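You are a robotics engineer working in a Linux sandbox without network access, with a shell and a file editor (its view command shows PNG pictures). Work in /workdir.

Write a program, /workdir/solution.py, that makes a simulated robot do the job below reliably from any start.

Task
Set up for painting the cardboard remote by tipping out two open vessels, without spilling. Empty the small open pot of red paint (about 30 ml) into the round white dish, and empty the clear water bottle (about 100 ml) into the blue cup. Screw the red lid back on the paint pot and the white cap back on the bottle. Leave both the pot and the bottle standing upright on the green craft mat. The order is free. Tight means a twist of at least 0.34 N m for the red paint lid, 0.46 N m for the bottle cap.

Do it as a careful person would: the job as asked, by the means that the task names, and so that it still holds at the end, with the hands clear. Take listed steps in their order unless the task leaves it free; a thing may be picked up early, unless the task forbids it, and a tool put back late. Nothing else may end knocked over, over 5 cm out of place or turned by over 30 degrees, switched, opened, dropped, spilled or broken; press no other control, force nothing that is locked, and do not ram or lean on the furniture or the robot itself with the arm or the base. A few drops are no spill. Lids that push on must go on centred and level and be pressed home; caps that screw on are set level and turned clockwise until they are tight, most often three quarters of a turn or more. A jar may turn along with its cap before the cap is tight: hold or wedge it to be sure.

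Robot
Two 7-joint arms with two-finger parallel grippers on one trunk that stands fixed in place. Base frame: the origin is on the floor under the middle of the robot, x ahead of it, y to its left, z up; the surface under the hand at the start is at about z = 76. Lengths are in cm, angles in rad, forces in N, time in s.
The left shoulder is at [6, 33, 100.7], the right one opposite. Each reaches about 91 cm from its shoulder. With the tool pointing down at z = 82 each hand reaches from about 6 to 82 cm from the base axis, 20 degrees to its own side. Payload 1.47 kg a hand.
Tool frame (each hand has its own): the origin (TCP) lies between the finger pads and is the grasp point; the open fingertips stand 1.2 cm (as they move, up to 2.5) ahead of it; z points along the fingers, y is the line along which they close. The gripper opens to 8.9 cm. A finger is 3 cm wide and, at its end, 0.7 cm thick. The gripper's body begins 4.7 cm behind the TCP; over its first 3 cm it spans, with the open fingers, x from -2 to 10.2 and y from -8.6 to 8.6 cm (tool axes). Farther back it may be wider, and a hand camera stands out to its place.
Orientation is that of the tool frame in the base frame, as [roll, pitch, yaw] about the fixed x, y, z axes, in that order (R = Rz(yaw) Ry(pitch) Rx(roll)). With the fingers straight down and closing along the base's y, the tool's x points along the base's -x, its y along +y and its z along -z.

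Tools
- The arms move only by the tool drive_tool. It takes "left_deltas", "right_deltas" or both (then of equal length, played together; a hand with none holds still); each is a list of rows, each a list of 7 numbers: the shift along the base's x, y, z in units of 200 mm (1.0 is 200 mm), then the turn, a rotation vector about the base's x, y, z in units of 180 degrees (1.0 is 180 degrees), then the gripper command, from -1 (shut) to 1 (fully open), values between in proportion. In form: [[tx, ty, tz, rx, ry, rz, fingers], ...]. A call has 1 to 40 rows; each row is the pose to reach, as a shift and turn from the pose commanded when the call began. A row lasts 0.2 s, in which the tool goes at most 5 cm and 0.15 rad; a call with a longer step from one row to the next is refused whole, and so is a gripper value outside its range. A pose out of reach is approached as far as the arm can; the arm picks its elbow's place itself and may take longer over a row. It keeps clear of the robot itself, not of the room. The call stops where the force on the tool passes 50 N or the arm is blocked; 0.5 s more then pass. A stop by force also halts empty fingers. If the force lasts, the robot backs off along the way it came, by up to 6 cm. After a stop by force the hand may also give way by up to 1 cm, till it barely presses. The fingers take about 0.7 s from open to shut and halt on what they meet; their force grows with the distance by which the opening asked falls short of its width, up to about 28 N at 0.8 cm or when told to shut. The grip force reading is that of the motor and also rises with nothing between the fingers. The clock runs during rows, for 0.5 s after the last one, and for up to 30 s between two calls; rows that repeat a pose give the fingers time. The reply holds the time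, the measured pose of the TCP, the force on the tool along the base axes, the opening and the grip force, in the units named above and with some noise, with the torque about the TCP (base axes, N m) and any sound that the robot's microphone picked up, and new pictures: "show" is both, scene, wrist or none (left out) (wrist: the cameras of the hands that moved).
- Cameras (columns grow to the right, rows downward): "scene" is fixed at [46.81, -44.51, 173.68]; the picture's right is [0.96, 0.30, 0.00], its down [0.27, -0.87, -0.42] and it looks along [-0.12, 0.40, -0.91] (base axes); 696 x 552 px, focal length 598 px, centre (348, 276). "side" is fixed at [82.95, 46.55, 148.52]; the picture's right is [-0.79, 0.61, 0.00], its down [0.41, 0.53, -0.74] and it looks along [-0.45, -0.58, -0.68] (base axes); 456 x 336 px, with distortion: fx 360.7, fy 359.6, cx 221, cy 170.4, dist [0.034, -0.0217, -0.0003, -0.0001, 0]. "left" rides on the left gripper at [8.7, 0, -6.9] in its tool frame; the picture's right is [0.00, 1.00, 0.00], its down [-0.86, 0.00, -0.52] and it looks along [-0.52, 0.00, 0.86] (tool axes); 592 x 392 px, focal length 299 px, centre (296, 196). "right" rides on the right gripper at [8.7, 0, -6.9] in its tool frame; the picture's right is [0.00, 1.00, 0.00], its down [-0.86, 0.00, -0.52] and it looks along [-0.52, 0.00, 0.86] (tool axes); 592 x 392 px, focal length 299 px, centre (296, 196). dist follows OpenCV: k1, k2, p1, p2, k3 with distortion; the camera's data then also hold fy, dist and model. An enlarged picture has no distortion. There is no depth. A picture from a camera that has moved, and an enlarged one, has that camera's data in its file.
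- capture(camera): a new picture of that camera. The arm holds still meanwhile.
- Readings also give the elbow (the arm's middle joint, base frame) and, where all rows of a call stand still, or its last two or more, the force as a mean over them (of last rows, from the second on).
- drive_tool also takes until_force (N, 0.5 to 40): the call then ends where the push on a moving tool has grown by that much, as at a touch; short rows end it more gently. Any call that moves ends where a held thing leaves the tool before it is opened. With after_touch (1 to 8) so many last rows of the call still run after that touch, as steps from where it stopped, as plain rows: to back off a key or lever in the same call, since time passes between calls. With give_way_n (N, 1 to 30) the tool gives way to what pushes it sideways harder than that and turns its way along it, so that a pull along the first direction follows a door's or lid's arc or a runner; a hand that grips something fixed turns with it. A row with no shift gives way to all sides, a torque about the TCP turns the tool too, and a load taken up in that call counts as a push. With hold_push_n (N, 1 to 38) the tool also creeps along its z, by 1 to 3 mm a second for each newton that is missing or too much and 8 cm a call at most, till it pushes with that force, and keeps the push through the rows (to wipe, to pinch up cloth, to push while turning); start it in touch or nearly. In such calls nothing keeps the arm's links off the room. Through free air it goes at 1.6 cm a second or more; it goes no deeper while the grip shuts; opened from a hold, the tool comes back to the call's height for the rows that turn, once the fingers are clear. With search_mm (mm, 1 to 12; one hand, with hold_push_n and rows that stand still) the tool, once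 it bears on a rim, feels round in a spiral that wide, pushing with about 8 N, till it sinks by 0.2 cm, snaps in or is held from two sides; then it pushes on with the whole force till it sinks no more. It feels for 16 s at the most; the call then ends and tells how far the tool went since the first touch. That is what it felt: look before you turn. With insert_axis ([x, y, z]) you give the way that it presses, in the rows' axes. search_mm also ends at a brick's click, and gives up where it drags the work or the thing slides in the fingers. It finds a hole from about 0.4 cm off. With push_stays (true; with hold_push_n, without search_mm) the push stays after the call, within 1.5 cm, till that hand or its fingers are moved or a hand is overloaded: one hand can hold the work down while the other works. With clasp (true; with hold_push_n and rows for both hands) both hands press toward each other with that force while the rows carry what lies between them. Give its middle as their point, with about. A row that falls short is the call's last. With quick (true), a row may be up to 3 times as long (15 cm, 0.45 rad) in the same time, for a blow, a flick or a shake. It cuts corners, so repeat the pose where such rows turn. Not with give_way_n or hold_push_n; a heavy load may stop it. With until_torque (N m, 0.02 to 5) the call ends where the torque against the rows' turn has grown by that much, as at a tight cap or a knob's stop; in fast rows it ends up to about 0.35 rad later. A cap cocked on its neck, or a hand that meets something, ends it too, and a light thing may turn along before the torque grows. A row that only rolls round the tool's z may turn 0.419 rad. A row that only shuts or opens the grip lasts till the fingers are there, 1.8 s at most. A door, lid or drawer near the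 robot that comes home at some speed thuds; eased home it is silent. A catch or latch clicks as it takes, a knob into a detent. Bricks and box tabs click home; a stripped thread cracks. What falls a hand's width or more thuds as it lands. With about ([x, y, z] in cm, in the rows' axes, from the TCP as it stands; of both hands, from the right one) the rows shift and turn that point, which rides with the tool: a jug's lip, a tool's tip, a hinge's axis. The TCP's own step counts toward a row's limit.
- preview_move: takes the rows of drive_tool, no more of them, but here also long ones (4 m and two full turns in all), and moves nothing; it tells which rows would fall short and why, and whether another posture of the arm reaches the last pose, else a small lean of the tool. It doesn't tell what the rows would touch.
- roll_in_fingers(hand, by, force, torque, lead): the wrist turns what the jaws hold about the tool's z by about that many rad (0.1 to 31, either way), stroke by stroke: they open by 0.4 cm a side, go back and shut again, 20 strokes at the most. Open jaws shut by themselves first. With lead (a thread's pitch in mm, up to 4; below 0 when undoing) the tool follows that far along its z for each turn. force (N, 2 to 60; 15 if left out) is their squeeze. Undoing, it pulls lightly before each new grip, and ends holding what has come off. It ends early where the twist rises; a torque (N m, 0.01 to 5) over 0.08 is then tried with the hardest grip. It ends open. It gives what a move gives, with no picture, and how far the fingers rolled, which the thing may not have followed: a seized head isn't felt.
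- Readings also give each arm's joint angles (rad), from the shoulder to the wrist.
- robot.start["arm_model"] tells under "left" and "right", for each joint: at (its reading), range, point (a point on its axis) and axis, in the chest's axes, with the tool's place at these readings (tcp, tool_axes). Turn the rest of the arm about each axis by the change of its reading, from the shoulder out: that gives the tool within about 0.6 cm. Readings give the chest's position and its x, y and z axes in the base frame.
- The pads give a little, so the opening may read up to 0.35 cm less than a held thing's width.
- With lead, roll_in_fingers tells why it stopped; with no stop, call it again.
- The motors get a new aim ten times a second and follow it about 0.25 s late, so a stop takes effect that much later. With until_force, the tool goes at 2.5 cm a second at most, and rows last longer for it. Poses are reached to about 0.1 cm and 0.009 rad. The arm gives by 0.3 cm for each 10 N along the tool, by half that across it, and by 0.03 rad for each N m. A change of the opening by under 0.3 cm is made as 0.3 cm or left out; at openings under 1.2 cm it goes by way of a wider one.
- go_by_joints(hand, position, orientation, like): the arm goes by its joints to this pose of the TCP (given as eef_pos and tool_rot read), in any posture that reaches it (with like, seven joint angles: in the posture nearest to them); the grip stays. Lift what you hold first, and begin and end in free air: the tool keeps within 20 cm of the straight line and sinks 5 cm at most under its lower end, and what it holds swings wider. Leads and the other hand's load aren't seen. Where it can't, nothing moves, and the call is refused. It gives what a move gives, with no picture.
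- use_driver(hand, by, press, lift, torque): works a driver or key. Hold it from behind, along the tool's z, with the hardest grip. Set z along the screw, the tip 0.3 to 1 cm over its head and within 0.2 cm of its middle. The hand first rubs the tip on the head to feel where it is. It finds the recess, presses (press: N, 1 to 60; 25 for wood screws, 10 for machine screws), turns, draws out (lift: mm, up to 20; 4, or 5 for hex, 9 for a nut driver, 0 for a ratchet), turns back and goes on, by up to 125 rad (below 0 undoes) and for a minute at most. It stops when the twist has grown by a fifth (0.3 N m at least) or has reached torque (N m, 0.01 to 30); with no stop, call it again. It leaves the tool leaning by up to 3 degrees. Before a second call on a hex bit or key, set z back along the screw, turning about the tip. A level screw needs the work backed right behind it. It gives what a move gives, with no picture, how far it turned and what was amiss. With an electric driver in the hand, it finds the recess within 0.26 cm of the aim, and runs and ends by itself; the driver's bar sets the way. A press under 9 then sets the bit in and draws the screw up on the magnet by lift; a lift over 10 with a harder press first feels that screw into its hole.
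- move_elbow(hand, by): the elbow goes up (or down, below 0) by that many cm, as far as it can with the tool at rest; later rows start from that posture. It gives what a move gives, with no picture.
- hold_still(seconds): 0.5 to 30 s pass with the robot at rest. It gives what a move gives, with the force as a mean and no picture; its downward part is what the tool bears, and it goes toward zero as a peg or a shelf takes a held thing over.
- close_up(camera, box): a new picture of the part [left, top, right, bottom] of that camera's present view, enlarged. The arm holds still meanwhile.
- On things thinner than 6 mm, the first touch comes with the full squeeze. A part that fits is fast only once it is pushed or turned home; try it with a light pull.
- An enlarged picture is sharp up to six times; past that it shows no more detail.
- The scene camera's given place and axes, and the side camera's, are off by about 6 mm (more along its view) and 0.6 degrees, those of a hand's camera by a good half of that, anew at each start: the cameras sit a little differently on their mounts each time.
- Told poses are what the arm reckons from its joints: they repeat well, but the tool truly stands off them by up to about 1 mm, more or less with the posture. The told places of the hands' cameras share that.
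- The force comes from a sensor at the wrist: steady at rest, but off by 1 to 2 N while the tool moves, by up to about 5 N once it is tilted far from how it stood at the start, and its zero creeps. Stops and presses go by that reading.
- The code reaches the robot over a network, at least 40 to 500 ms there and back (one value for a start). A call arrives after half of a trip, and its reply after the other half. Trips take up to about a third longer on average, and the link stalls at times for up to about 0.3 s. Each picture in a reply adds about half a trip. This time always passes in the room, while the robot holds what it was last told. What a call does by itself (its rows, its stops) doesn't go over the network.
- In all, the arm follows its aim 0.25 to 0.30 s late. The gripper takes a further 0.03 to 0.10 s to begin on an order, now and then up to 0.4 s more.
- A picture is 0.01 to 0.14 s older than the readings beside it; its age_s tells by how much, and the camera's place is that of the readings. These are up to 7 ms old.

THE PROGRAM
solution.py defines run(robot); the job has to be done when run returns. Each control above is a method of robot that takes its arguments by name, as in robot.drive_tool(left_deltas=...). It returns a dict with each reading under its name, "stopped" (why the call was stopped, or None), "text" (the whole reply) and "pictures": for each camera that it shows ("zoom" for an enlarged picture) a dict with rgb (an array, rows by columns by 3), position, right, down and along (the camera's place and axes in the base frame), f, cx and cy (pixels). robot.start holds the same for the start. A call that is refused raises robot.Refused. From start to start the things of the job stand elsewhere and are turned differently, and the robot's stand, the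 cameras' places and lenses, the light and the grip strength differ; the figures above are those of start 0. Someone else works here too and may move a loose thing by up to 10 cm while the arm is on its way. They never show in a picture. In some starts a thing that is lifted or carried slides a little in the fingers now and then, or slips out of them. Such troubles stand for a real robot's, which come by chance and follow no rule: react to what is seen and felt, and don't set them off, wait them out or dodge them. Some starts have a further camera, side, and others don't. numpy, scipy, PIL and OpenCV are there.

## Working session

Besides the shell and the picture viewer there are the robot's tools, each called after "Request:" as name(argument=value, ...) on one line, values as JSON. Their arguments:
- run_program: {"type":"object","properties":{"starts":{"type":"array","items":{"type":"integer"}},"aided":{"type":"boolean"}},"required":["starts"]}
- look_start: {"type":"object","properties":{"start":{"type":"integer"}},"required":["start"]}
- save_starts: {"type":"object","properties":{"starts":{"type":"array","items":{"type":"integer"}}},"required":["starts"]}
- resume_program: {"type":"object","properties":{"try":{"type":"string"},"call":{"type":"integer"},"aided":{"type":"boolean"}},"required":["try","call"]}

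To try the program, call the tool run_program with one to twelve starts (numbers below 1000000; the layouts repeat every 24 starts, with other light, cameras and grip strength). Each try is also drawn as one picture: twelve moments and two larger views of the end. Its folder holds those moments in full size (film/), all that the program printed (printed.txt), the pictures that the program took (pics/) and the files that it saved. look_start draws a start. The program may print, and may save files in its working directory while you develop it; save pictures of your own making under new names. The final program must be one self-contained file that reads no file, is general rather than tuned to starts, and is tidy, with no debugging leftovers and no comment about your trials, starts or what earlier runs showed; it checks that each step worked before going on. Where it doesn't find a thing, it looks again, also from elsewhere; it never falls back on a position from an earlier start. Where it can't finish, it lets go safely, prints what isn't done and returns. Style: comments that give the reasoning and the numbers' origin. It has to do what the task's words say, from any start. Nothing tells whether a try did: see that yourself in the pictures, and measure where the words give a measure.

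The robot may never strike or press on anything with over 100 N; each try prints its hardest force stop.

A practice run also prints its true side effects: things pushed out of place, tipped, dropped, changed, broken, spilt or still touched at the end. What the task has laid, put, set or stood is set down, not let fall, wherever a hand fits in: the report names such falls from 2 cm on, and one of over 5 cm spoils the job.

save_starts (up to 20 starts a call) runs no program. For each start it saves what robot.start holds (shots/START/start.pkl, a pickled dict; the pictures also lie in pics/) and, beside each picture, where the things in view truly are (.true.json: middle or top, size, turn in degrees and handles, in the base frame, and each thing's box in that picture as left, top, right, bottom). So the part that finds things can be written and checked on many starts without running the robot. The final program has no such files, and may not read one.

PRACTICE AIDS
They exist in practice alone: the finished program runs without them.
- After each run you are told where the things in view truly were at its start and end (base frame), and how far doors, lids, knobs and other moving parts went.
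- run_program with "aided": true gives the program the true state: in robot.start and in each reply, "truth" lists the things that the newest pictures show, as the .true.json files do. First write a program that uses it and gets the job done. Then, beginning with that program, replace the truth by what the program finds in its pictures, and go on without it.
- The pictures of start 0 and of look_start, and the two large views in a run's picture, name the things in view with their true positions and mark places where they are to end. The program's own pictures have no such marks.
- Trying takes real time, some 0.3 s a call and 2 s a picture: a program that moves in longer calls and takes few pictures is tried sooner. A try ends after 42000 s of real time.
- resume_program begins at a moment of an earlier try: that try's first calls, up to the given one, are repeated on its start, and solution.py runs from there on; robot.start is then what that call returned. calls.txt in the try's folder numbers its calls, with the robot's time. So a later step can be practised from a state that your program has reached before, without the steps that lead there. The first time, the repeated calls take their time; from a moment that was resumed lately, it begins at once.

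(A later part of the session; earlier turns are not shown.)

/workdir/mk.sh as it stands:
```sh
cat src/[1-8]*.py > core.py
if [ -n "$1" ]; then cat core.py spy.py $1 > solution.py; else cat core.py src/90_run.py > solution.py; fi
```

```bash
cd /workdir && cat src/50_plan.py; cat src/90_run.py; cat spy.py; cat dbg.py
```

```text
# ---------------------------------------------------------------------------------------------
# Planning

# grip, hold: how the pouring hand and the holding hand have the vessel. The box under a hand
#   reaches the table unless the low pot is taken at 37 degrees. At that pitch the camera is over
#   the mouth, so for tightening the pot is lifted (`lifts`) and held level.
# spout: where the liquid leaves, round the rim from the side that faces away from the hand; for
#   the pot that is clear of the fingers.
# flows, tilt: the tilts at which it may begin to run, and at which the shoulder has drained.
# short: how far short of the receiver's middle the lip stays at 80 and at 120 degrees of tilt,
#   since water leaves in an arc.
# twist: the asked 0.34 and 0.46 N m and a good third more; the pads slip at about 0.85 N m.
Vessel = namedtuple('Vessel', 'name cap receiver side grip hold lifts mouth spout flows tilt short twist')
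POT = Vessel('pot', 'lid', 'dish', 'left', gripped('pot', 2.6, 0.3, 37 * DEG),
             gripped('pot', 1.9, 0.9, 5 * DEG), (4.8, 8, 11, 14), 1.9, 40 * DEG,
             50 * DEG, 140 * DEG, (0.6, 0.0), 0.48)
BOTTLE = Vessel('bottle', 'cap', 'cup', 'right', gripped('bottle', 8, 0.6, 8 * DEG),
                gripped('bottle', 7, 0.9, 8 * DEG), (0, 4, 9), 1.5, 76 * DEG,
                72 * DEG, 135 * DEG, (1.6, 0.6), 0.62)
# Caps are taken from above, with the fingertips 0.17 cm over their lower edge.
CAPS = {'lid': gripped('lid', 0, 2.5, DOWN), 'cap': gripped('cap', 0, 2.6, DOWN)}

BACK = 10.0                   # a side grasp begins this far back, with the fingers clear of the thing
TRAVEL = 99.5                 # a hand that points down clears the bottle at this height, cap and all
GOOD, USABLE = 0.8, 0.25      # marks of a plan; 1 is 2 cm of room and easy joints, 0 is none
# The arms' columns and the pole between them, as x, y, radius, top.
STAND = [(6, 33, 8, 107), (6, -33, 8, 107), (-2, 0, 5, 200)]
# Postures from which the solver reaches the different ways to hold a hand level.
SEEDS = np.array([[swing, 0, elbow, 1.8, forearm, 1.2, -1] for swing in (-0.6, 0.4)
                  for elbow in (0, -0.8) for forearm in (-2, 0, 1, 2)])
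Reach = namedtuple('Reach', 'mark key q_above q')


def post_distance(points, x, y, radius, top):
    beside = np.hypot(points[..., 0] - x, points[..., 1] - y) - radius
    return np.hypot(np.maximum(beside, 0), np.maximum(points[..., 2] - top, 0))


def above(keys):
    """Where a side grasp begins and ends."""
    return moved(keys, back=BACK, z=HIGH)


class Planner:
    """Tries many ways to make a move with one arm, and marks them."""

    def __init__(self, hand, scene, *without):
        self.hand, self.arm, self.scene = hand, hand.arm, scene
        self.posts = scene.posts(*without)
        self.other = scene.hands[OTHER[hand.name]].balls()

    def room(self, q, on_tool):
        """The least distance from the arm to anything, for each posture."""
        middles, radii = self.arm.balls(q, on_tool)
        height = middles[..., 2] - TABLE
        # Links keep 2.5 cm more off the table; fingers and loads may come right down to it.
        room = height - np.where(radii >= 4, radii + 2.5, np.minimum(radii, 1.3) - 3)
        clutter = lookup(self.scene.clutter, middles[..., :2])
        room = np.minimum(room, np.hypot(clutter, np.maximum(height - 3.2, 0)) - radii + 0.5)
        for post in self.posts:
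            room = np.minimum(room, post_distance(middles, *post) - radii)
        outer, size = middles[:, 9:], radii[9:]              # from the middle of the forearm on
        rooms = [room] + [post_distance(outer, *post) - size for post in STAND]
        rooms += [np.linalg.norm(outer - middles[:, [i]], axis=2) - size - radii[i] - 1 for i in (0, 1)]
        low, high = middles.min((0, 1)), middles.max((0, 1))
        for middle, radius in zip(*self.other):
            if np.linalg.norm(middle - np.clip(middle, low, high)) < radius + 9:
                # The two hands' small parts have to work within a centimetre of each other.
                grace = 1.7 * (np.minimum(radii, radius) < 2.5)
                rooms.append(np.linalg.norm(middles - middle, axis=2) - radii - radius + grace)
        return np.min([room.min(1) for room in rooms], 0)

    def mark(self, q, paths, on_tool):
        """The marks of paths that begin at q, and the postures along them."""
        postures, error = self.arm.follow(q, paths)
        marks = 1 - error / 0.02
        reached = marks > 0
        if reached.any():
            flat = postures[reached].reshape(-1, 7)
            each = np.minimum(self.room(flat, on_tool) / 2, self.arm.ease(flat))
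            marks[reached] = np.minimum(marks[reached], each.reshape(reached.sum(), -1).min(1))
        return marks, postures

    def side_grasps(self, load, foot, count):
        """The best ways to swing above a thing, come down beside it and slide the fingers round it."""
        keys = standing(load, foot, -SIDE[self.hand.name] * np.arange(-60, 200, 10) * DEG)
        keys, seeds = pairs(keys, SEEDS)
        q, error = self.arm.solve(seeds, above(keys))
        paths = route(above(keys), (moved(keys, back=BACK), 6), (keys, 4))
        marks, postures = self.mark(q, paths, hand_balls(OPEN))
        marks = np.minimum(marks, 1 - error / 0.02) - 0.01 * np.abs(q - self.hand.q).sum(1)
        best = np.argsort(-marks)[:120]
        swings = route(self.hand.q, (q[best], 10)).reshape(-1, 7)
        marks = np.minimum(marks[best], self.room(swings, hand_balls(OPEN)).reshape(-1, 10).min(1) / 4)
        order = np.argsort(-marks)[:count]
        return [Reach(marks[i], keys[j], q[j], postures[j, -1]) for i, j in zip(order, best[order])]

    def carry(self, q, starts, load, sequels):
        """Marks and paths to carry a load to the sequels' first keys and go through them.

        What slips should fall little, so the lowest height is taken that clears what is in the
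        way: the flat things, the cup or the bottle.
        """
        marks, paths = np.full(len(sequels), -np.inf), None
        for clearance in (5.5, 11, 19.5):
            z = standing(load, (TABLE + clearance) * UP, 0)[2]
            first, last = (moved(k, z=np.maximum(k[..., 2], z)) for k in (starts, sequels[:, 0]))
            tried = np.concatenate([route(starts, (first, 2), (last, 8), (sequels[:, 0], 2)), sequels], 1)
            marked = self.mark(q, tried, laden_hand(load))[0] - 0.01 * clearance
            paths = tried if paths is None else np.where((marked > marks)[:, None, None], tried, paths)
            marks = np.maximum(marks, marked)
            if marks.max() > GOOD:
                break
        return marks, paths

    def delivery(self, foot):
        """The mark and the path to stand the hand's load at `foot`, so that the hand gets out again."""
        hand = self.hand
        ends = standing(hand.load, foot, hand.key[3] + np.arange(-130, 131, 10) * DEG)
        marks, paths = self.carry(hand.q, hand.key, hand.load, ends[:, None])
        if hand.load.pitch < DOWN:
            q = self.arm.follow(hand.q, paths)[0][:, -1]
            way_out = route(ends, (moved(ends, back=BACK), 4), (above(ends), 5))
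            marks = np.minimum(marks, self.mark(q, way_out, hand_balls(OPEN))[0])
        best = np.argmax(marks - 0.02 * np.abs(ends[:, 3] - hand.key[3]))
        return marks[best], paths[best]

    def tippings(self, vessel, load):
        """Paths that tip the vessel about its lip over the receiver, and how far the liquid falls."""
        headings, sides = pairs(-SIDE[self.hand.name] * np.arange(-20, 175, 15) * DEG, np.array([-1, 1]))
        tilts = np.linspace(1e-3, vessel.tilt, 19)[:, None]
        axis = upright_axis(load.pitch)
        spout = np.cos(vessel.spout) * upright_axis(load.pitch - DOWN) + [0, np.sin(vessel.spout), 0]
        up = np.cos(tilts) * axis - np.sin(tilts) * spout
        keys = np.zeros((len(headings), len(tilts), 6))
        keys[..., 3], keys[..., 4] = headings[:, None], np.arcsin(-up[:, 2])
        keys[..., 5] = sides[:, None] * np.arctan2(-up[:, 1], up[:, 0])
        tools = frames(keys)
        out = unit(tools @ axis * [1, 1, 0])
        lip = (tools @ (load.foot + SHAPES[vessel.name].height * axis)
               + vessel.mouth * (out * np.cos(tilts) - UP * np.sin(tilts)))
        shape, foot = SHAPES[vessel.receiver], self.scene.foot(vessel.receiver)
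        rim = foot + shape.height * UP
        short = np.interp(tilts, [80 * DEG, 120 * DEG], vessel.short)
        keys[..., :3] = rim + 1.5 * UP - short * out - lip
        # Raise each key till hand and vessel clear the table, the receiver and its neighbours.
        balls = laden_hand(load)
        middles, radii = keys[..., None, :3] + balls[:, :3] @ tools.swapaxes(-1, -2), balls[:, 3]
        needed = TABLE + radii + np.where(radii >= 4, 4.6, 1.3) + 0 * middles[..., 2]
        tops = [(np.hypot(middles[..., 0] - x, middles[..., 1] - y) - radius, top, margin)
                for x, y, radius, top, margin in [(*rim[:2], shape.radius, rim[2], 1.0)]
                + [(*post, 2.2) for post in self.posts]]
        for beside, top, margin in tops + [(lookup(self.scene.clutter, middles[..., :2]), TABLE + 3.2, 1.7)]:
            over = (radii + margin) ** 2 - np.maximum(beside, 0) ** 2
            needed = np.maximum(needed, (over > 0) * (top + np.sqrt(np.abs(over))))
        z = keys[..., 2] + np.maximum((needed - middles[..., 2]).max(-1), 0)
        steps = np.arange(len(tilts))
        keys[..., 2] = (z[:, None] - 1.2 * np.abs(steps[:, None] - steps)).max(-1)    # no jerks
        flowing = tilts[:, 0] > vessel.flows
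        return keys, (keys[..., 2] + lip[..., 2] - rim[2])[:, flowing].max(1)

    def pour(self, vessel, load, reaches):
        """The best pair of a grasp and a tipping: its mark, the grasp, the carry and the tipping."""
        tippings, falls = self.tippings(vessel, load)
        i, j = pairs(np.arange(len(reaches)), np.arange(len(tippings)))
        marks, starts, _, q = (np.array(column)[i] for column in zip(*reaches))
        costs = 0.03 * (falls[j] - falls.min()) + 0.03 * np.abs(starts[:, 3] - tippings[j, 0, 3])
        carried, paths = self.carry(q, starts, load, tippings[j, ::2])
        marks = np.minimum(marks, carried) - costs
        best = np.argmax(marks)
        return marks[best], reaches[i[best]], paths[best, :12], tippings[j[best]]

    def wound_back(self, keys):
        """Keys of a hand that points down, turned as far anticlockwise as its last joint allows."""
        q = self.arm.follow(self.hand.q, route(self.hand.key, (keys, 8)))[0][0, -1, 6]
        clockwise = self.arm.axes[6] @ self.arm.tool[:, 2] > 0
        return moved(keys, turn=(q - self.arm.low[6] if clockwise else self.arm.high[6] - q) - 0.25)

    def top_grasp(self, load, foot, gap):
        """A place to look at a thing from two opposite sides, and the grasp under the second look."""
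        headings, heights = pairs(np.arange(-165, 166, 15) * DEG, np.array([5, 12, 20]))
        grasps = standing(load, foot, headings)
        second = moved(grasps, z=np.minimum(grasps[:, 2] + heights, TRAVEL))
        first = moved(second, turn=-np.copysign(np.pi, headings))
        paths = route(self.hand.key, (moved(first, z=TRAVEL), 8), (first, 3), (second, 10), (grasps, 4))
        marks = self.mark(self.hand.q, paths, hand_balls(gap))[0] - 0.01 * heights
        best = np.argmax(marks - 0.01 * np.abs(first[:, 3] - self.hand.key[3]))
        return marks[best], first[best], second[best], grasps[best]


def plan_take(vessel, hand, scene, full):
    """The mark and the reach for taking a vessel; a full one so that it can be tipped out."""
    reaches = Planner(hand, scene, vessel.name).side_grasps(vessel.grip, scene.foot(vessel.name), 24)
    if not full:
        return reaches[0].mark, reaches[0]
    return Planner(hand, scene, vessel.name, vessel.receiver).pour(vessel, vessel.grip, reaches)[:2]


def capping_spot(vessel, hand, scene):
    """The way to a place on the mat where the hand can stand the vessel and both can close it.

    Places on the vessel's own side and near the robot come first, which leaves room for the other.
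    """
    top, holder = scene.hands[vessel.side], scene.hands[OTHER[vessel.side]]
    spots = GRID[::5, ::5][scene.mat[::5, ::5] > SHAPES[vessel.name].radius + 1.4]
    if not len(spots):
        raise Trouble('the mat was not found')
    # The capping hand comes down and makes a whole turn; its last joint's limits are left out here.
    planner = Planner(top, scene, vessel.name)
    low = standing(CAPS[vessel.cap], scene.on_floor(spots) + (SHAPES[vessel.name].height - 1.3) * UP,
                   np.zeros(len(spots)))
    circle = arc_points([(8.7, -6.9, ALL), (6.3, -5.8, ALL)])[:, :3]
    turning = np.vstack([hand_balls(6), np.column_stack([circle, np.full(len(circle), 2)])])
    if hand is not top:
        planner.other = ([], [])
    marks, postures = planner.mark(top.q_home, route(top.home, (moved(low, z=TRAVEL), 8), (low, 4)), turning)
    liking = 0.01 * SIDE[vessel.side] * spots[:, 1] - 0.006 * spots[:, 0]
    liking -= liking.max()
    best = -np.inf, None
    for i in np.argsort(-marks - liking)[:14]:
        if marks[i] + liking[i] < best[0] + 0.15:
            break
        carried, path = Planner(hand, scene).delivery(scene.on_floor(spots[i]))
        mark = min(marks[i], carried, plan_hold(vessel, holder, scene, low[i], postures[i, -1])[0])
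        if mark > 0 and mark + liking[i] > best[0]:
            best = mark + liking[i], path
    if best[1] is None:
        raise Trouble(f'there is no room on the mat to close the {vessel.name}')
    return best[1]


def plan_hold(vessel, holder, scene, top_key, top_q):
    """The mark, the lift and the holder's reach for a vessel whose cap is gripped at `top_key`."""
    top, planner = scene.hands[vessel.side], Planner(holder, scene, vessel.name, vessel.cap)
    best = -np.inf, None, None
    for lift in vessel.lifts:
        q, error = top.arm.solve(top_q, moved(top_key, up=lift)[None], 12)
        if error[0] > 0.01 or best[0] > GOOD - 0.15:
            break
        # The capping hand's camera will face away from the holder, so only its core counts.
        core = np.array([ball for ball in hand_balls(5) if ball[3] > 2.2])
        middles, radii = top.arm.balls(q, core)
        planner.other = middles[0], radii
        reach = planner.side_grasps(vessel.hold, scene.on_floor(top_key[:2]) + lift * UP, 1)[0]
        mark = reach.mark - 0.02 * (lift - vessel.lifts[0])
        if mark > best[0]:
            best = mark, lift, reach
    return best


def run(robot):
    job = Job(robot)
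    job.work()
    print('Not done: ' + '; '.join(job.undone()) + '.' if job.undone() else 'All done.')
import sys,time
np.set_printoptions(precision=2,suppress=True,linewidth=220)
NAMES={'pot':'red paint pot','lid':'red paint lid','dish':'mixing dish','bottle':'water bottle','cap':'bottle cap','cup':'brush water cup','mat':'green craft mat'}
LOG=open('log.txt','w'); N=[0]; TM={}; T0=time.time()
def print(*a):
    LOG.write('#%d %ds '%(N[0],time.time()-T0)+' '.join(('%.2f'%x if isinstance(x,(float,np.floating)) else str(x)) for x in a)+'\n'); LOG.flush()
class Spy:
    def __init__(s,r):
        s.r=r; s.start=r.start; s.Refused=r.Refused; s.prev={}; s.T={}; s.note(r.start)
    def note(s,rep):
        for t in rep.get('truth',[]):
            k=[k for k in NAMES if NAMES[k]==t['name'] and 'centre' in t]
            if not k: continue
            k=k[0]; s.T[k]=t; c=np.array(t['centre']); st=('world',c,t['tilt'])
            for h in ('left','right'):
                p,R=np.array(rep[h+'_eef_pos']),Rotation.from_euler('xyz',rep[h+'_tool_rot']).as_matrix()
                if rep[h+'_grasp_force']>10 and np.linalg.norm(c-p)<3.5: st=(h,R.T@(c-p),t['tilt'])
            o=s.prev.get(k)
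            if o is None or o[0]!=st[0] or np.linalg.norm(o[1]-st[1])>.25:
                if o is not None: print('   true',k,o[0],o[1],'->',st[0],st[1],'tilt',st[2],'yaw',t['yaw'])
                s.prev[k]=st
    def __getattr__(s,name):
        def f(**k):
            t=time.time(); rep=getattr(s.r,name)(**k); N[0]+=1; TM[name]=TM.get(name,0)+time.time()-t
            if 'left_eef_pos' in rep: s.note(rep)
            if rep['stopped'] and 'as was asked' not in rep['stopped']: print('   STOP',rep['stopped'])
            for l in rep['text'].splitlines():
                if 'sound' in l or 'hear' in l: print('  ',l)
            return rep
        return f
def watch(cls,name,show):
    f=getattr(cls,name)
    def g(self,*a,**k):
        r=f(self,*a,**k); show(self,r,*a); return r
    setattr(cls,name,g)
def errs(sc):
    T=sc.link.robot.T
    return ' '.join('%s %.1f'%(k,np.linalg.norm(p-T[k]['centre'][:2])) if k in T else '%s %s'%(k,p.round(1)) for k,p in sc.places.items())
watch(Scene,'survey',lambda s,r:print('survey',errs(s),'mat area',int((s.mat>0).sum()*CELL**2),'real',int(time.time()-T0)))
watch(Scene,'changed',lambda s,r,w:print('changed',w,r,errs(s)) if r else 0)
watch(Planner,'pour',lambda s,r,*a:print('plan pour',r[0],'heads',r[1].key[3]/DEG,r[3][0,3]/DEG))
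watch(Planner,'top_grasp',lambda s,r,*a:print('plan top',r[0],r[1]))
def run(robot):
    job=Job(Spy(robot))
    job.work(); print('undone',job.undone(),{k:int(v) for k,v in TM.items()},'cpu',int(time.process_time()))
```

```bash
cd /workdir && cat src/60_job.py
```

```text
# ---------------------------------------------------------------------------------------------
# The job

LEAD = 0.3 / (2 * np.pi)      # how far a cap sinks for each rad


def cap_height(vessel):
    """The height of the lower edge of a cap that is screwed on."""
    return SHAPES['shut ' + vessel.name].height - SHAPES[vessel.cap].height


class Job:
    def __init__(self, robot):
        self.link = Link(robot)
        self.hands = {name: Hand(self.link, name) for name in SIDE}
        self.scene = Scene(self.link, self.hands)
        self.emptied, self.capped, self.tight = set(), set(), set()
        self.mishaps = {'pot': 0, 'bottle': 0}
        self.rim = None                      # where the hand's camera last saw the rim of its load

    def work(self):
        """Every round begins with empty hands and a fresh survey, the last one only to check."""
        for hand in self.hands.values():
            hand.drive(moved(hand.key, z=HIGH), np.array([*hand.home[:3], *hand.key[3:]]))
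        for _ in range(10):
            vessel = None
            try:
                self.clear_hands()
                self.scene.survey()
                if not self.undone():
                    return
                for vessel in sorted((POT, BOTTLE), key=lambda v: self.mishaps[v.name] // 2):
                    self.finish(vessel)
            except Trouble as trouble:
                print(f'Looking again: {trouble}.')
                if vessel:
                    self.mishaps[vessel.name] += 1

    def undone(self):
        return [f'the {name} is not {state}' for name in self.mishaps for state, done in (
            ('emptied', name in self.emptied), ('closed tight', name in self.tight),
            ('upright on the mat', name in self.scene.places and self.scene.on_mat(name))) if not done]

    def finish(self, vessel):
        for name in (vessel.name, vessel.cap, vessel.receiver):
            if name in self.scene.shapes and name not in self.scene.places:
                raise Trouble(f'the {name} was not found')
        if vessel.name not in self.emptied or not self.scene.on_mat(vessel.name):
            hand = self.take_from_side(vessel)
            if vessel.name not in self.emptied:
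                self.pour(hand, vessel)
            self.follow_slide(hand)
            self.deliver(hand, capping_spot(vessel, hand, self.scene))
        top = self.hands[vessel.side]
        if vessel.name not in self.capped:
            self.take_from_above(top, CAPS[vessel.cap], vessel.cap)
            self.put_cap_on(top, vessel)
        if vessel.name not in self.tight:
            if not top.load:
                self.take_from_above(top, CAPS[vessel.cap], vessel.name, cap_height(vessel))
            self.tighten(top, vessel)

    def clear_hands(self):
        """Put back what is still held and draw both hands back, level ones first."""
        for hand in sorted(self.hands.values(), key=lambda h: h.key[4]):
            load = hand.load
            if load and load.name not in self.scene.shapes:      # a cap, with its vessel on it
                vessel = POT if load.name == POT.cap else BOTTLE
                foot = self.scene.foot(vessel.name)[2] + cap_height(vessel)
                hand.set_down(moved(hand.key, z=foot + load.foot[2]))
            elif load and not self.hands[OTHER[hand.name]].load:
                if abs(hand.key[5]) > 0.1:
                    hand.drive(moved(hand.key, up=5), np.array([*moved(hand.key, up=5)[:4], load.pitch, 0]))
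                self.deliver(hand, Planner(hand, self.scene).delivery(self.scene.foot(load.name))[1])
            hand.withdraw()

    def deliver(self, hand, path):
        hand.drive(*path[:10], step=2.5, turn=0.1)
        hand.set_down(path[-1])
        self.scene.put(hand.load.name, hand.position + hand.tool @ hand.load.foot)
        hand.withdraw()

    def sight_load(self, hand):
        """The middle of the rim of what the hand holds upright, in the tool frame."""
        name, foot = hand.load.name, hand.position + hand.tool @ hand.load.foot
        view = self.scene.close_up(hand, name, foot)
        foot, size, fit = view.fit_rims(name, foot, 1.6, 0.25)
        rim = view.eye + (foot + RIMS[name][0][1] * UP - view.eye) / size
        print('in hand', name, (rim - hand.position) @ hand.tool, size, fit)
        return (rim - hand.position) @ hand.tool if fit > 0.5 else self.rim

    def follow_slide(self, hand):
        """Bring a held vessel's place in the hand up to date. True if it has slid."""
        rim = self.sight_load(hand)
        if rim is None or self.rim is None or np.linalg.norm(rim - self.rim) < 99:
            return False
        hand.load = hand.load._replace(foot=hand.load.foot + (rim - self.rim) * [1, 0, 1])
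        self.rim = rim
        return True

    # -- pouring

    def take_from_side(self, vessel):
        """Take a vessel with its own hand, or with the other where that has clearly more room."""
        scene, full = self.scene, vessel.name not in self.emptied
        own, other = self.hands[vessel.side], self.hands[OTHER[vessel.side]]
        for _ in range(4):
            hand, (mark, reach) = own, plan_take(vessel, own, scene, full)
            if mark < GOOD - 0.2:
                rival = plan_take(vessel, other, scene, full)
                if rival[0] > mark + 0.15:
                    hand, (mark, reach) = other, rival
            if mark < USABLE:
                raise Trouble(f'there is no way to take the {vessel.name} from the side')
            hand.swing(above(reach.key), reach.q_above)
            if not scene.changed(vessel.name):
                hand.drive(moved(reach.key, back=BACK))
                if not scene.changed(vessel.name):
                    key = standing(vessel.grip, scene.foot(vessel.name), reach.key[3])
                    hand.drive(moved(key, back=BACK - 2), key, step=1.5)
                    hand.grasp(vessel.grip)
                    self.rim = None
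                    self.rim = self.sight_load(hand)
                    return hand
            hand.go_home()
        raise Trouble(f'the {vessel.name} does not stay in place')

    def pour(self, hand, vessel):
        for _ in range(5):
            here = Reach(1, hand.key, hand.q, hand.q)
            planner = Planner(hand, self.scene, vessel.receiver)
            mark, _, carry, tipping = planner.pour(vessel, hand.load, [here])
            if mark < 0:
                raise Trouble(f'there is no way to tip the {vessel.name} over the {vessel.receiver}')
            hand.drive(*carry, step=2, turn=0.08)
            if not (self.follow_slide(hand) | self.scene.changed(vessel.receiver)):
                break
        else:
            raise Trouble(f'the {vessel.name} and the {vessel.receiver} do not stay in place')
        before = hand.feel(2)[0][2]
        dry = int(len(tipping) * vessel.flows / vessel.tilt)
        for _ in range(2):
            hand.drive(*tipping[:dry], step=1.5, turn=0.1)
            hand.drive(*tipping[dry:], step=1, turn=0.025)       # 7 degrees a second: a thin stream
            self.link.call('hold_still', seconds=4)
            self.scene.view(hand.name)
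            hand.drive(*tipping[::-1], step=2)
            if self.drained(hand, hand.feel(2)[0][2] - before):
                break
        else:
            print(f'The {vessel.name} was tipped twice, but it is not certain that it is empty.')
        self.emptied.add(vessel.name)

    def drained(self, hand, lighter):
        """100 ml of water weigh 1 N. The paint is too light to feel, but the camera sees into the pot."""
        print('lighter', lighter)
        if hand.load.name == 'bottle':
            return lighter > 0.5
        foot = hand.position + hand.tool @ hand.load.foot
        view = self.scene.close_up(hand, 'pot', foot)
        inside = foot + arc_points([(radius, 2, ALL) for radius in (0.6, 1.2, 1.8)])[None, :, :3]
        print('red', view.sample(view.colour('red'), view.project(inside)).mean())
        return view.sample(view.colour('red'), view.project(inside)).mean() < 0.4

    # -- closing

    def take_from_above(self, hand, load, name, height=0.0):
        """Grip a thing, or what sits on it at that height, centred to a few tenths of a millimetre."""
        scene, gap = self.scene, 2 * SHAPES[load.name].radius + 1.6
        for _ in range(4):
            planner = Planner(hand, scene, name)
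            mark, first, second, grasp = planner.top_grasp(load, scene.foot(name) + height * UP, gap)
            if mark < 0:
                raise Trouble(f'there is no way to take the {load.name} from above')
            hand.fingers(gap)
            hand.drive(moved(hand.key, z=max(hand.key[2], TRAVEL)), moved(first, z=TRAVEL), first)
            if scene.changed(name):
                continue
            foot = self.sight_twice(hand, load.name, scene.foot(name) + height * UP, second)
            if foot is None:
                continue
            grasp = standing(load, foot, grasp[3])
            hand.drive(moved(grasp, up=3.5))
            if hand.drive(grasp, step=0.5, until_force=6):
                raise Trouble(f'the fingers met something on the way to the {load.name}')
            # The fingers centre the thing between them; across them it stays where it was seen.
            hand.grasp(load._replace(foot=(foot - hand.position) @ hand.tool * [1, 0, 1]))
            return
        raise Trouble(f'the {load.name} could not be made out from close by')

    def sight_twice(self, hand, name, foot, opposite):
        """A thing's foot as seen from here and half a turn on, which cancels the camera's error."""
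        first, _, fit = self.scene.close_up(hand, name, foot).fit_rims(name, foot)
        hand.drive(opposite)
        second, _, other_fit = self.scene.close_up(hand, name, foot).fit_rims(name, foot)
        print('sight', name, foot, first, second, fit, other_fit)
        if min(fit, other_fit) > 0.35 and np.linalg.norm(first - second) < 1.8:
            return (first + second) / 2
        return None

    def put_cap_on(self, hand, vessel):
        """Set the cap on the standing vessel and screw it down till the vessel turns along."""
        scene, mouth = self.scene, SHAPES[vessel.name].height * UP
        self.sight_load(hand)
        for _ in range(4):
            # From 9.5 cm on, the camera sees the whole rim past the cap in the fingers.
            foot = scene.foot(vessel.name)
            look = moved(standing(hand.load, foot, hand.key[3]), z=foot[2] + RIMS[vessel.name][0][1] + 9.5)
            planner = Planner(hand, scene)
            _, paths = planner.carry(hand.q, hand.key, hand.load, look[None, None])
            hand.drive(*paths[0], step=2.5)
            wound = planner.wound_back(look)
            hand.drive(moved(wound, turn=-np.pi))
            if scene.changed(vessel.name):
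                continue
            foot = self.sight_twice(hand, vessel.name, foot, wound)
            self.sight_load(hand)
            if foot is not None and self.seat(hand, foot + mouth):
                break
            hand.drive(moved(hand.key, z=look[2]), step=1)
        else:
            raise Trouble(f'the {vessel.cap} does not go onto the {vessel.name}')
        hand.drive(moved(hand.key, turn=-320 * DEG), hold_push_n=8, until_torque=0.2)
        hand.drive(moved(hand.key, up=0.035 * max(hand.reading('contact_force')[2], 0)))
        print('snug', (foot + mouth)[2] + hand.load.foot[2] - hand.position[2], hand.reading('contact_force'))
        self.capped.add(vessel.name)
        del scene.shapes[vessel.cap], scene.places[vessel.cap]
        scene.shapes[vessel.name] = SHAPES['shut ' + vessel.name]
        scene.put(vessel.name, hand.position)

    def seat(self, hand, mouth):
        """Get the cap over the neck, with half a millimetre of play. True if it went down on it.

        Rubbing or turning on the rim would tip the light vessel, so the cap only touches it. If
        it lands there, one side of its skirt is dipped in beside the neck and drawn against it,
        which centres the two, and then the cap is levelled.
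        """
        def key(aside, height, tilt):
            load = hand.load._replace(pitch=DOWN - tilt * DEG)
            return standing(load, mouth + height * UP - aside * toward, heading)

        def sinks():
            hand.drive(key(0, -1.6, 0), step=0.1, until_force=2.5)
            print('depth', key(0, 0, 0)[2] - hand.position[2])
            return key(0, 0, 0)[2] - hand.position[2] > 0.3

        heading, toward = hand.key[3], frames(hand.key)[:, 0]
        hand.drive(key(0, 0.6, 0), step=1.5)
        if sinks():
            return True
        mouth = mouth + (hand.position[2] - key(0, 0, 0)[2]) * UP
        hand.drive(key(0, 0.5, 0), key(0.3, 0.5, 8), step=0.3, turn=0.05)
        if hand.drive(key(0.3, 0.12, 8), key(-0.1, 0.12, 8), key(-0.1, -0.02, 5), key(-0.04, -0.16, 0),
                      step=0.07, turn=0.02, until_force=3):
            hand.drive(moved(hand.key, up=0.6), key(0, 0.6, 0), step=0.3, turn=0.05)
            return False
        return sinks()

    def tighten(self, top, vessel):
        """Twist the cap tight against the other hand, which holds the vessel."""
        scene, holder = self.scene, self.hands[OTHER[top.name]]
        mark, lift, reach = plan_hold(vessel, holder, scene, top.key, top.q)
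        if mark < 0:
            raise Trouble(f'there is no way to hold the {vessel.name}')
        # Strokes stay within 30 degrees of where the capping hand's narrow side faces the holder.
        limit = Planner(top, scene).wound_back(top.key)[3]
        facing = limit - 2.8 + wrapped(reach.key[3] - limit + 2.8)
        first, last = min(facing + 30 * DEG, limit + 0.15), max(facing - 30 * DEG, limit - 5.75)
        self.regrip(top, first)
        rest = top.key
        top.drive(moved(rest, up=lift), step=1.5)
        holder.swing(above(reach.key), reach.q_above)
        holder.drive(moved(reach.key, back=BACK))
        holder.drive(reach.key, step=1.5)
        holder.grasp(vessel.hold)
        slack = top.feel()[1][2]
        for _ in range(60):
            twist = top.feel()[1][2] - slack
            print('twist', twist, top.key[3], top.position[2], top.reading('contact_force'), holder.reading('torque')[2])
            if twist >= vessel.twist:
                break
            angle = top.key[3] - last
            if angle < 0.03:
                self.regrip(top, first)
                continue
            if twist > 0.1:                  # once the cap bears, the twist grows by 2 N m a rad
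                angle = min(angle, (vessel.twist - twist) / 2 + 0.015)
            top.drive(moved(top.key, turn=-angle, up=-LEAD * angle), turn=0.05, until_torque=0.2)
        else:
            raise Trouble(f'the {vessel.cap} does not get tight')
        self.tight.add(vessel.name)
        holder.let_go()
        top.set_down(moved(top.key, z=rest[2]))
        holder.go_home()
        top.withdraw()

    @staticmethod
    def regrip(hand, heading):
        load = hand.load
        hand.release(hand.gap + 1)
        hand.drive(moved(hand.key, turn=heading - hand.key[3]))
        hand.grasp(load)
```

```bash
cd /workdir && sh mk.sh dbg.py && python -c "import solution"
```

```text
(no output)
```

Request:
run_program(starts=[26,27], aided=true)

```text
start 26: the program ran to its end; ended at 360 s after 237 calls; force stops 0; side effects: red paint/cap is still touched; picture: runs/018_start26/film.png
truly, at the start (base frame, cm): red paint pot middle [32.7, 28.3, 78.7], turned -124.0 degrees; mixing dish middle [41.5, -3.1, 77.5], turned 92.0 degrees; green craft mat top [69.9, 6.5, 76.3], turned -84.0 degrees; water bottle middle [45.8, -28.2, 84.4], turned 165.0 degrees; brush water cup middle [47.7, -13.9, 80.3], turned -44.0 degrees; red paint lid middle [36.1, 18.2, 76.6], turned -84.0 degrees; card offcut middle [62.0, 27.2, 76.5], turned 46.0 degrees; card offcut middle [60.5, 31.2, 76.5], turned -59.0 degrees; bottle cap middle [63.0, -19.3, 76.8], turned -84.0 degrees
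truly, at the end (base frame, cm): red paint pot middle [63.6, 15.5, 86.4], turned 154.0 degrees; mixing dish middle [41.5, -3.1, 77.5], turned 92.0 degrees; green craft mat top [69.9, 6.5, 76.3], turned -84.0 degrees; water bottle middle [45.8, -28.2, 84.4], turned 165.0 degrees; brush water cup middle [47.7, -13.9, 80.3], turned -44.0 degrees; red paint lid middle [63.6, 15.6, 88.9], turned -169.0 degrees; green craft mat middle [69.9, 6.5, 76.1], turned -86.0 degrees; card offcut middle [62.0, 27.2, 76.5], turned 46.0 degrees; card offcut middle [66.1, 27.4, 76.5], turned -14.0 degrees; scrap tray middle [65.1, 29.7, 77.5], turned -84.0 degrees; card offcut middle [68.9, 29.6, 76.5], turned 131.0 degrees; card offcut middle [63.8, 30.7, 76.5], turned -104.0 degrees; pencil middle [83.3, 13.9, 76.4], turned -82.0 degrees; card offcut middle [60.5, 31.2, 76.5], turned -59.0 degrees; eraser middle [84.3, -1.5, 76.6], turned -76.0 degrees; card offcut middle [67.0, 32.3, 76.5], turned 16.0 degrees

start 27: the program ran to its end; ended at 507 s after 266 calls; force stops 0; side effects: red paint/cap is still touched; picture: runs/018_start27/film.png
truly, at the start (base frame, cm): red paint pot middle [40.0, 40.6, 78.7], turned -138.0 degrees; mixing dish middle [42.5, 28.5, 77.5], turned 17.0 degrees; green craft mat top [65.5, 7.9, 76.3], turned -79.0 degrees; water bottle middle [51.7, -18.7, 84.4], turned 78.0 degrees; brush water cup middle [38.6, -8.3, 80.3], turned 41.0 degrees; red paint lid middle [34.1, 25.6, 76.6], turned -84.0 degrees; bottle cap middle [60.9, -12.0, 76.8], turned -84.0 degrees
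truly, at the end (base frame, cm): red paint pot middle [60.6, 18.1, 89.7], turned 118.0 degrees; mixing dish middle [42.6, 28.0, 77.5], turned 17.0 degrees; green craft mat top [65.5, 7.9, 76.3], turned -79.0 degrees; water bottle middle [51.7, -18.7, 84.4], turned 78.0 degrees; brush water cup middle [38.6, -8.3, 80.3], turned 41.0 degrees; red paint lid middle [60.7, 18.2, 92.2], turned -154.0 degrees; green craft mat middle [65.5, 7.9, 76.1], turned -80.0 degrees; card offcut middle [60.1, 34.5, 76.5], turned 46.0 degrees; card offcut middle [64.2, 34.6, 76.5], turned -14.0 degrees; scrap tray middle [63.1, 36.9, 77.5], turned -84.0 degrees; bottle cap middle [60.9, -12.0, 76.8], turned -84.0 degrees; card offcut middle [67.0, 36.8, 76.5], turned 131.0 degrees; card offcut middle [61.8, 38.0, 76.5], turned -104.0 degrees; card offcut middle [58.6, 38.5, 76.5], turned -59.0 degrees; pencil middle [81.3, 21.1, 76.4], turned -82.0 degrees; card offcut middle [65.1, 39.5, 76.5], turned 16.0 degrees
```

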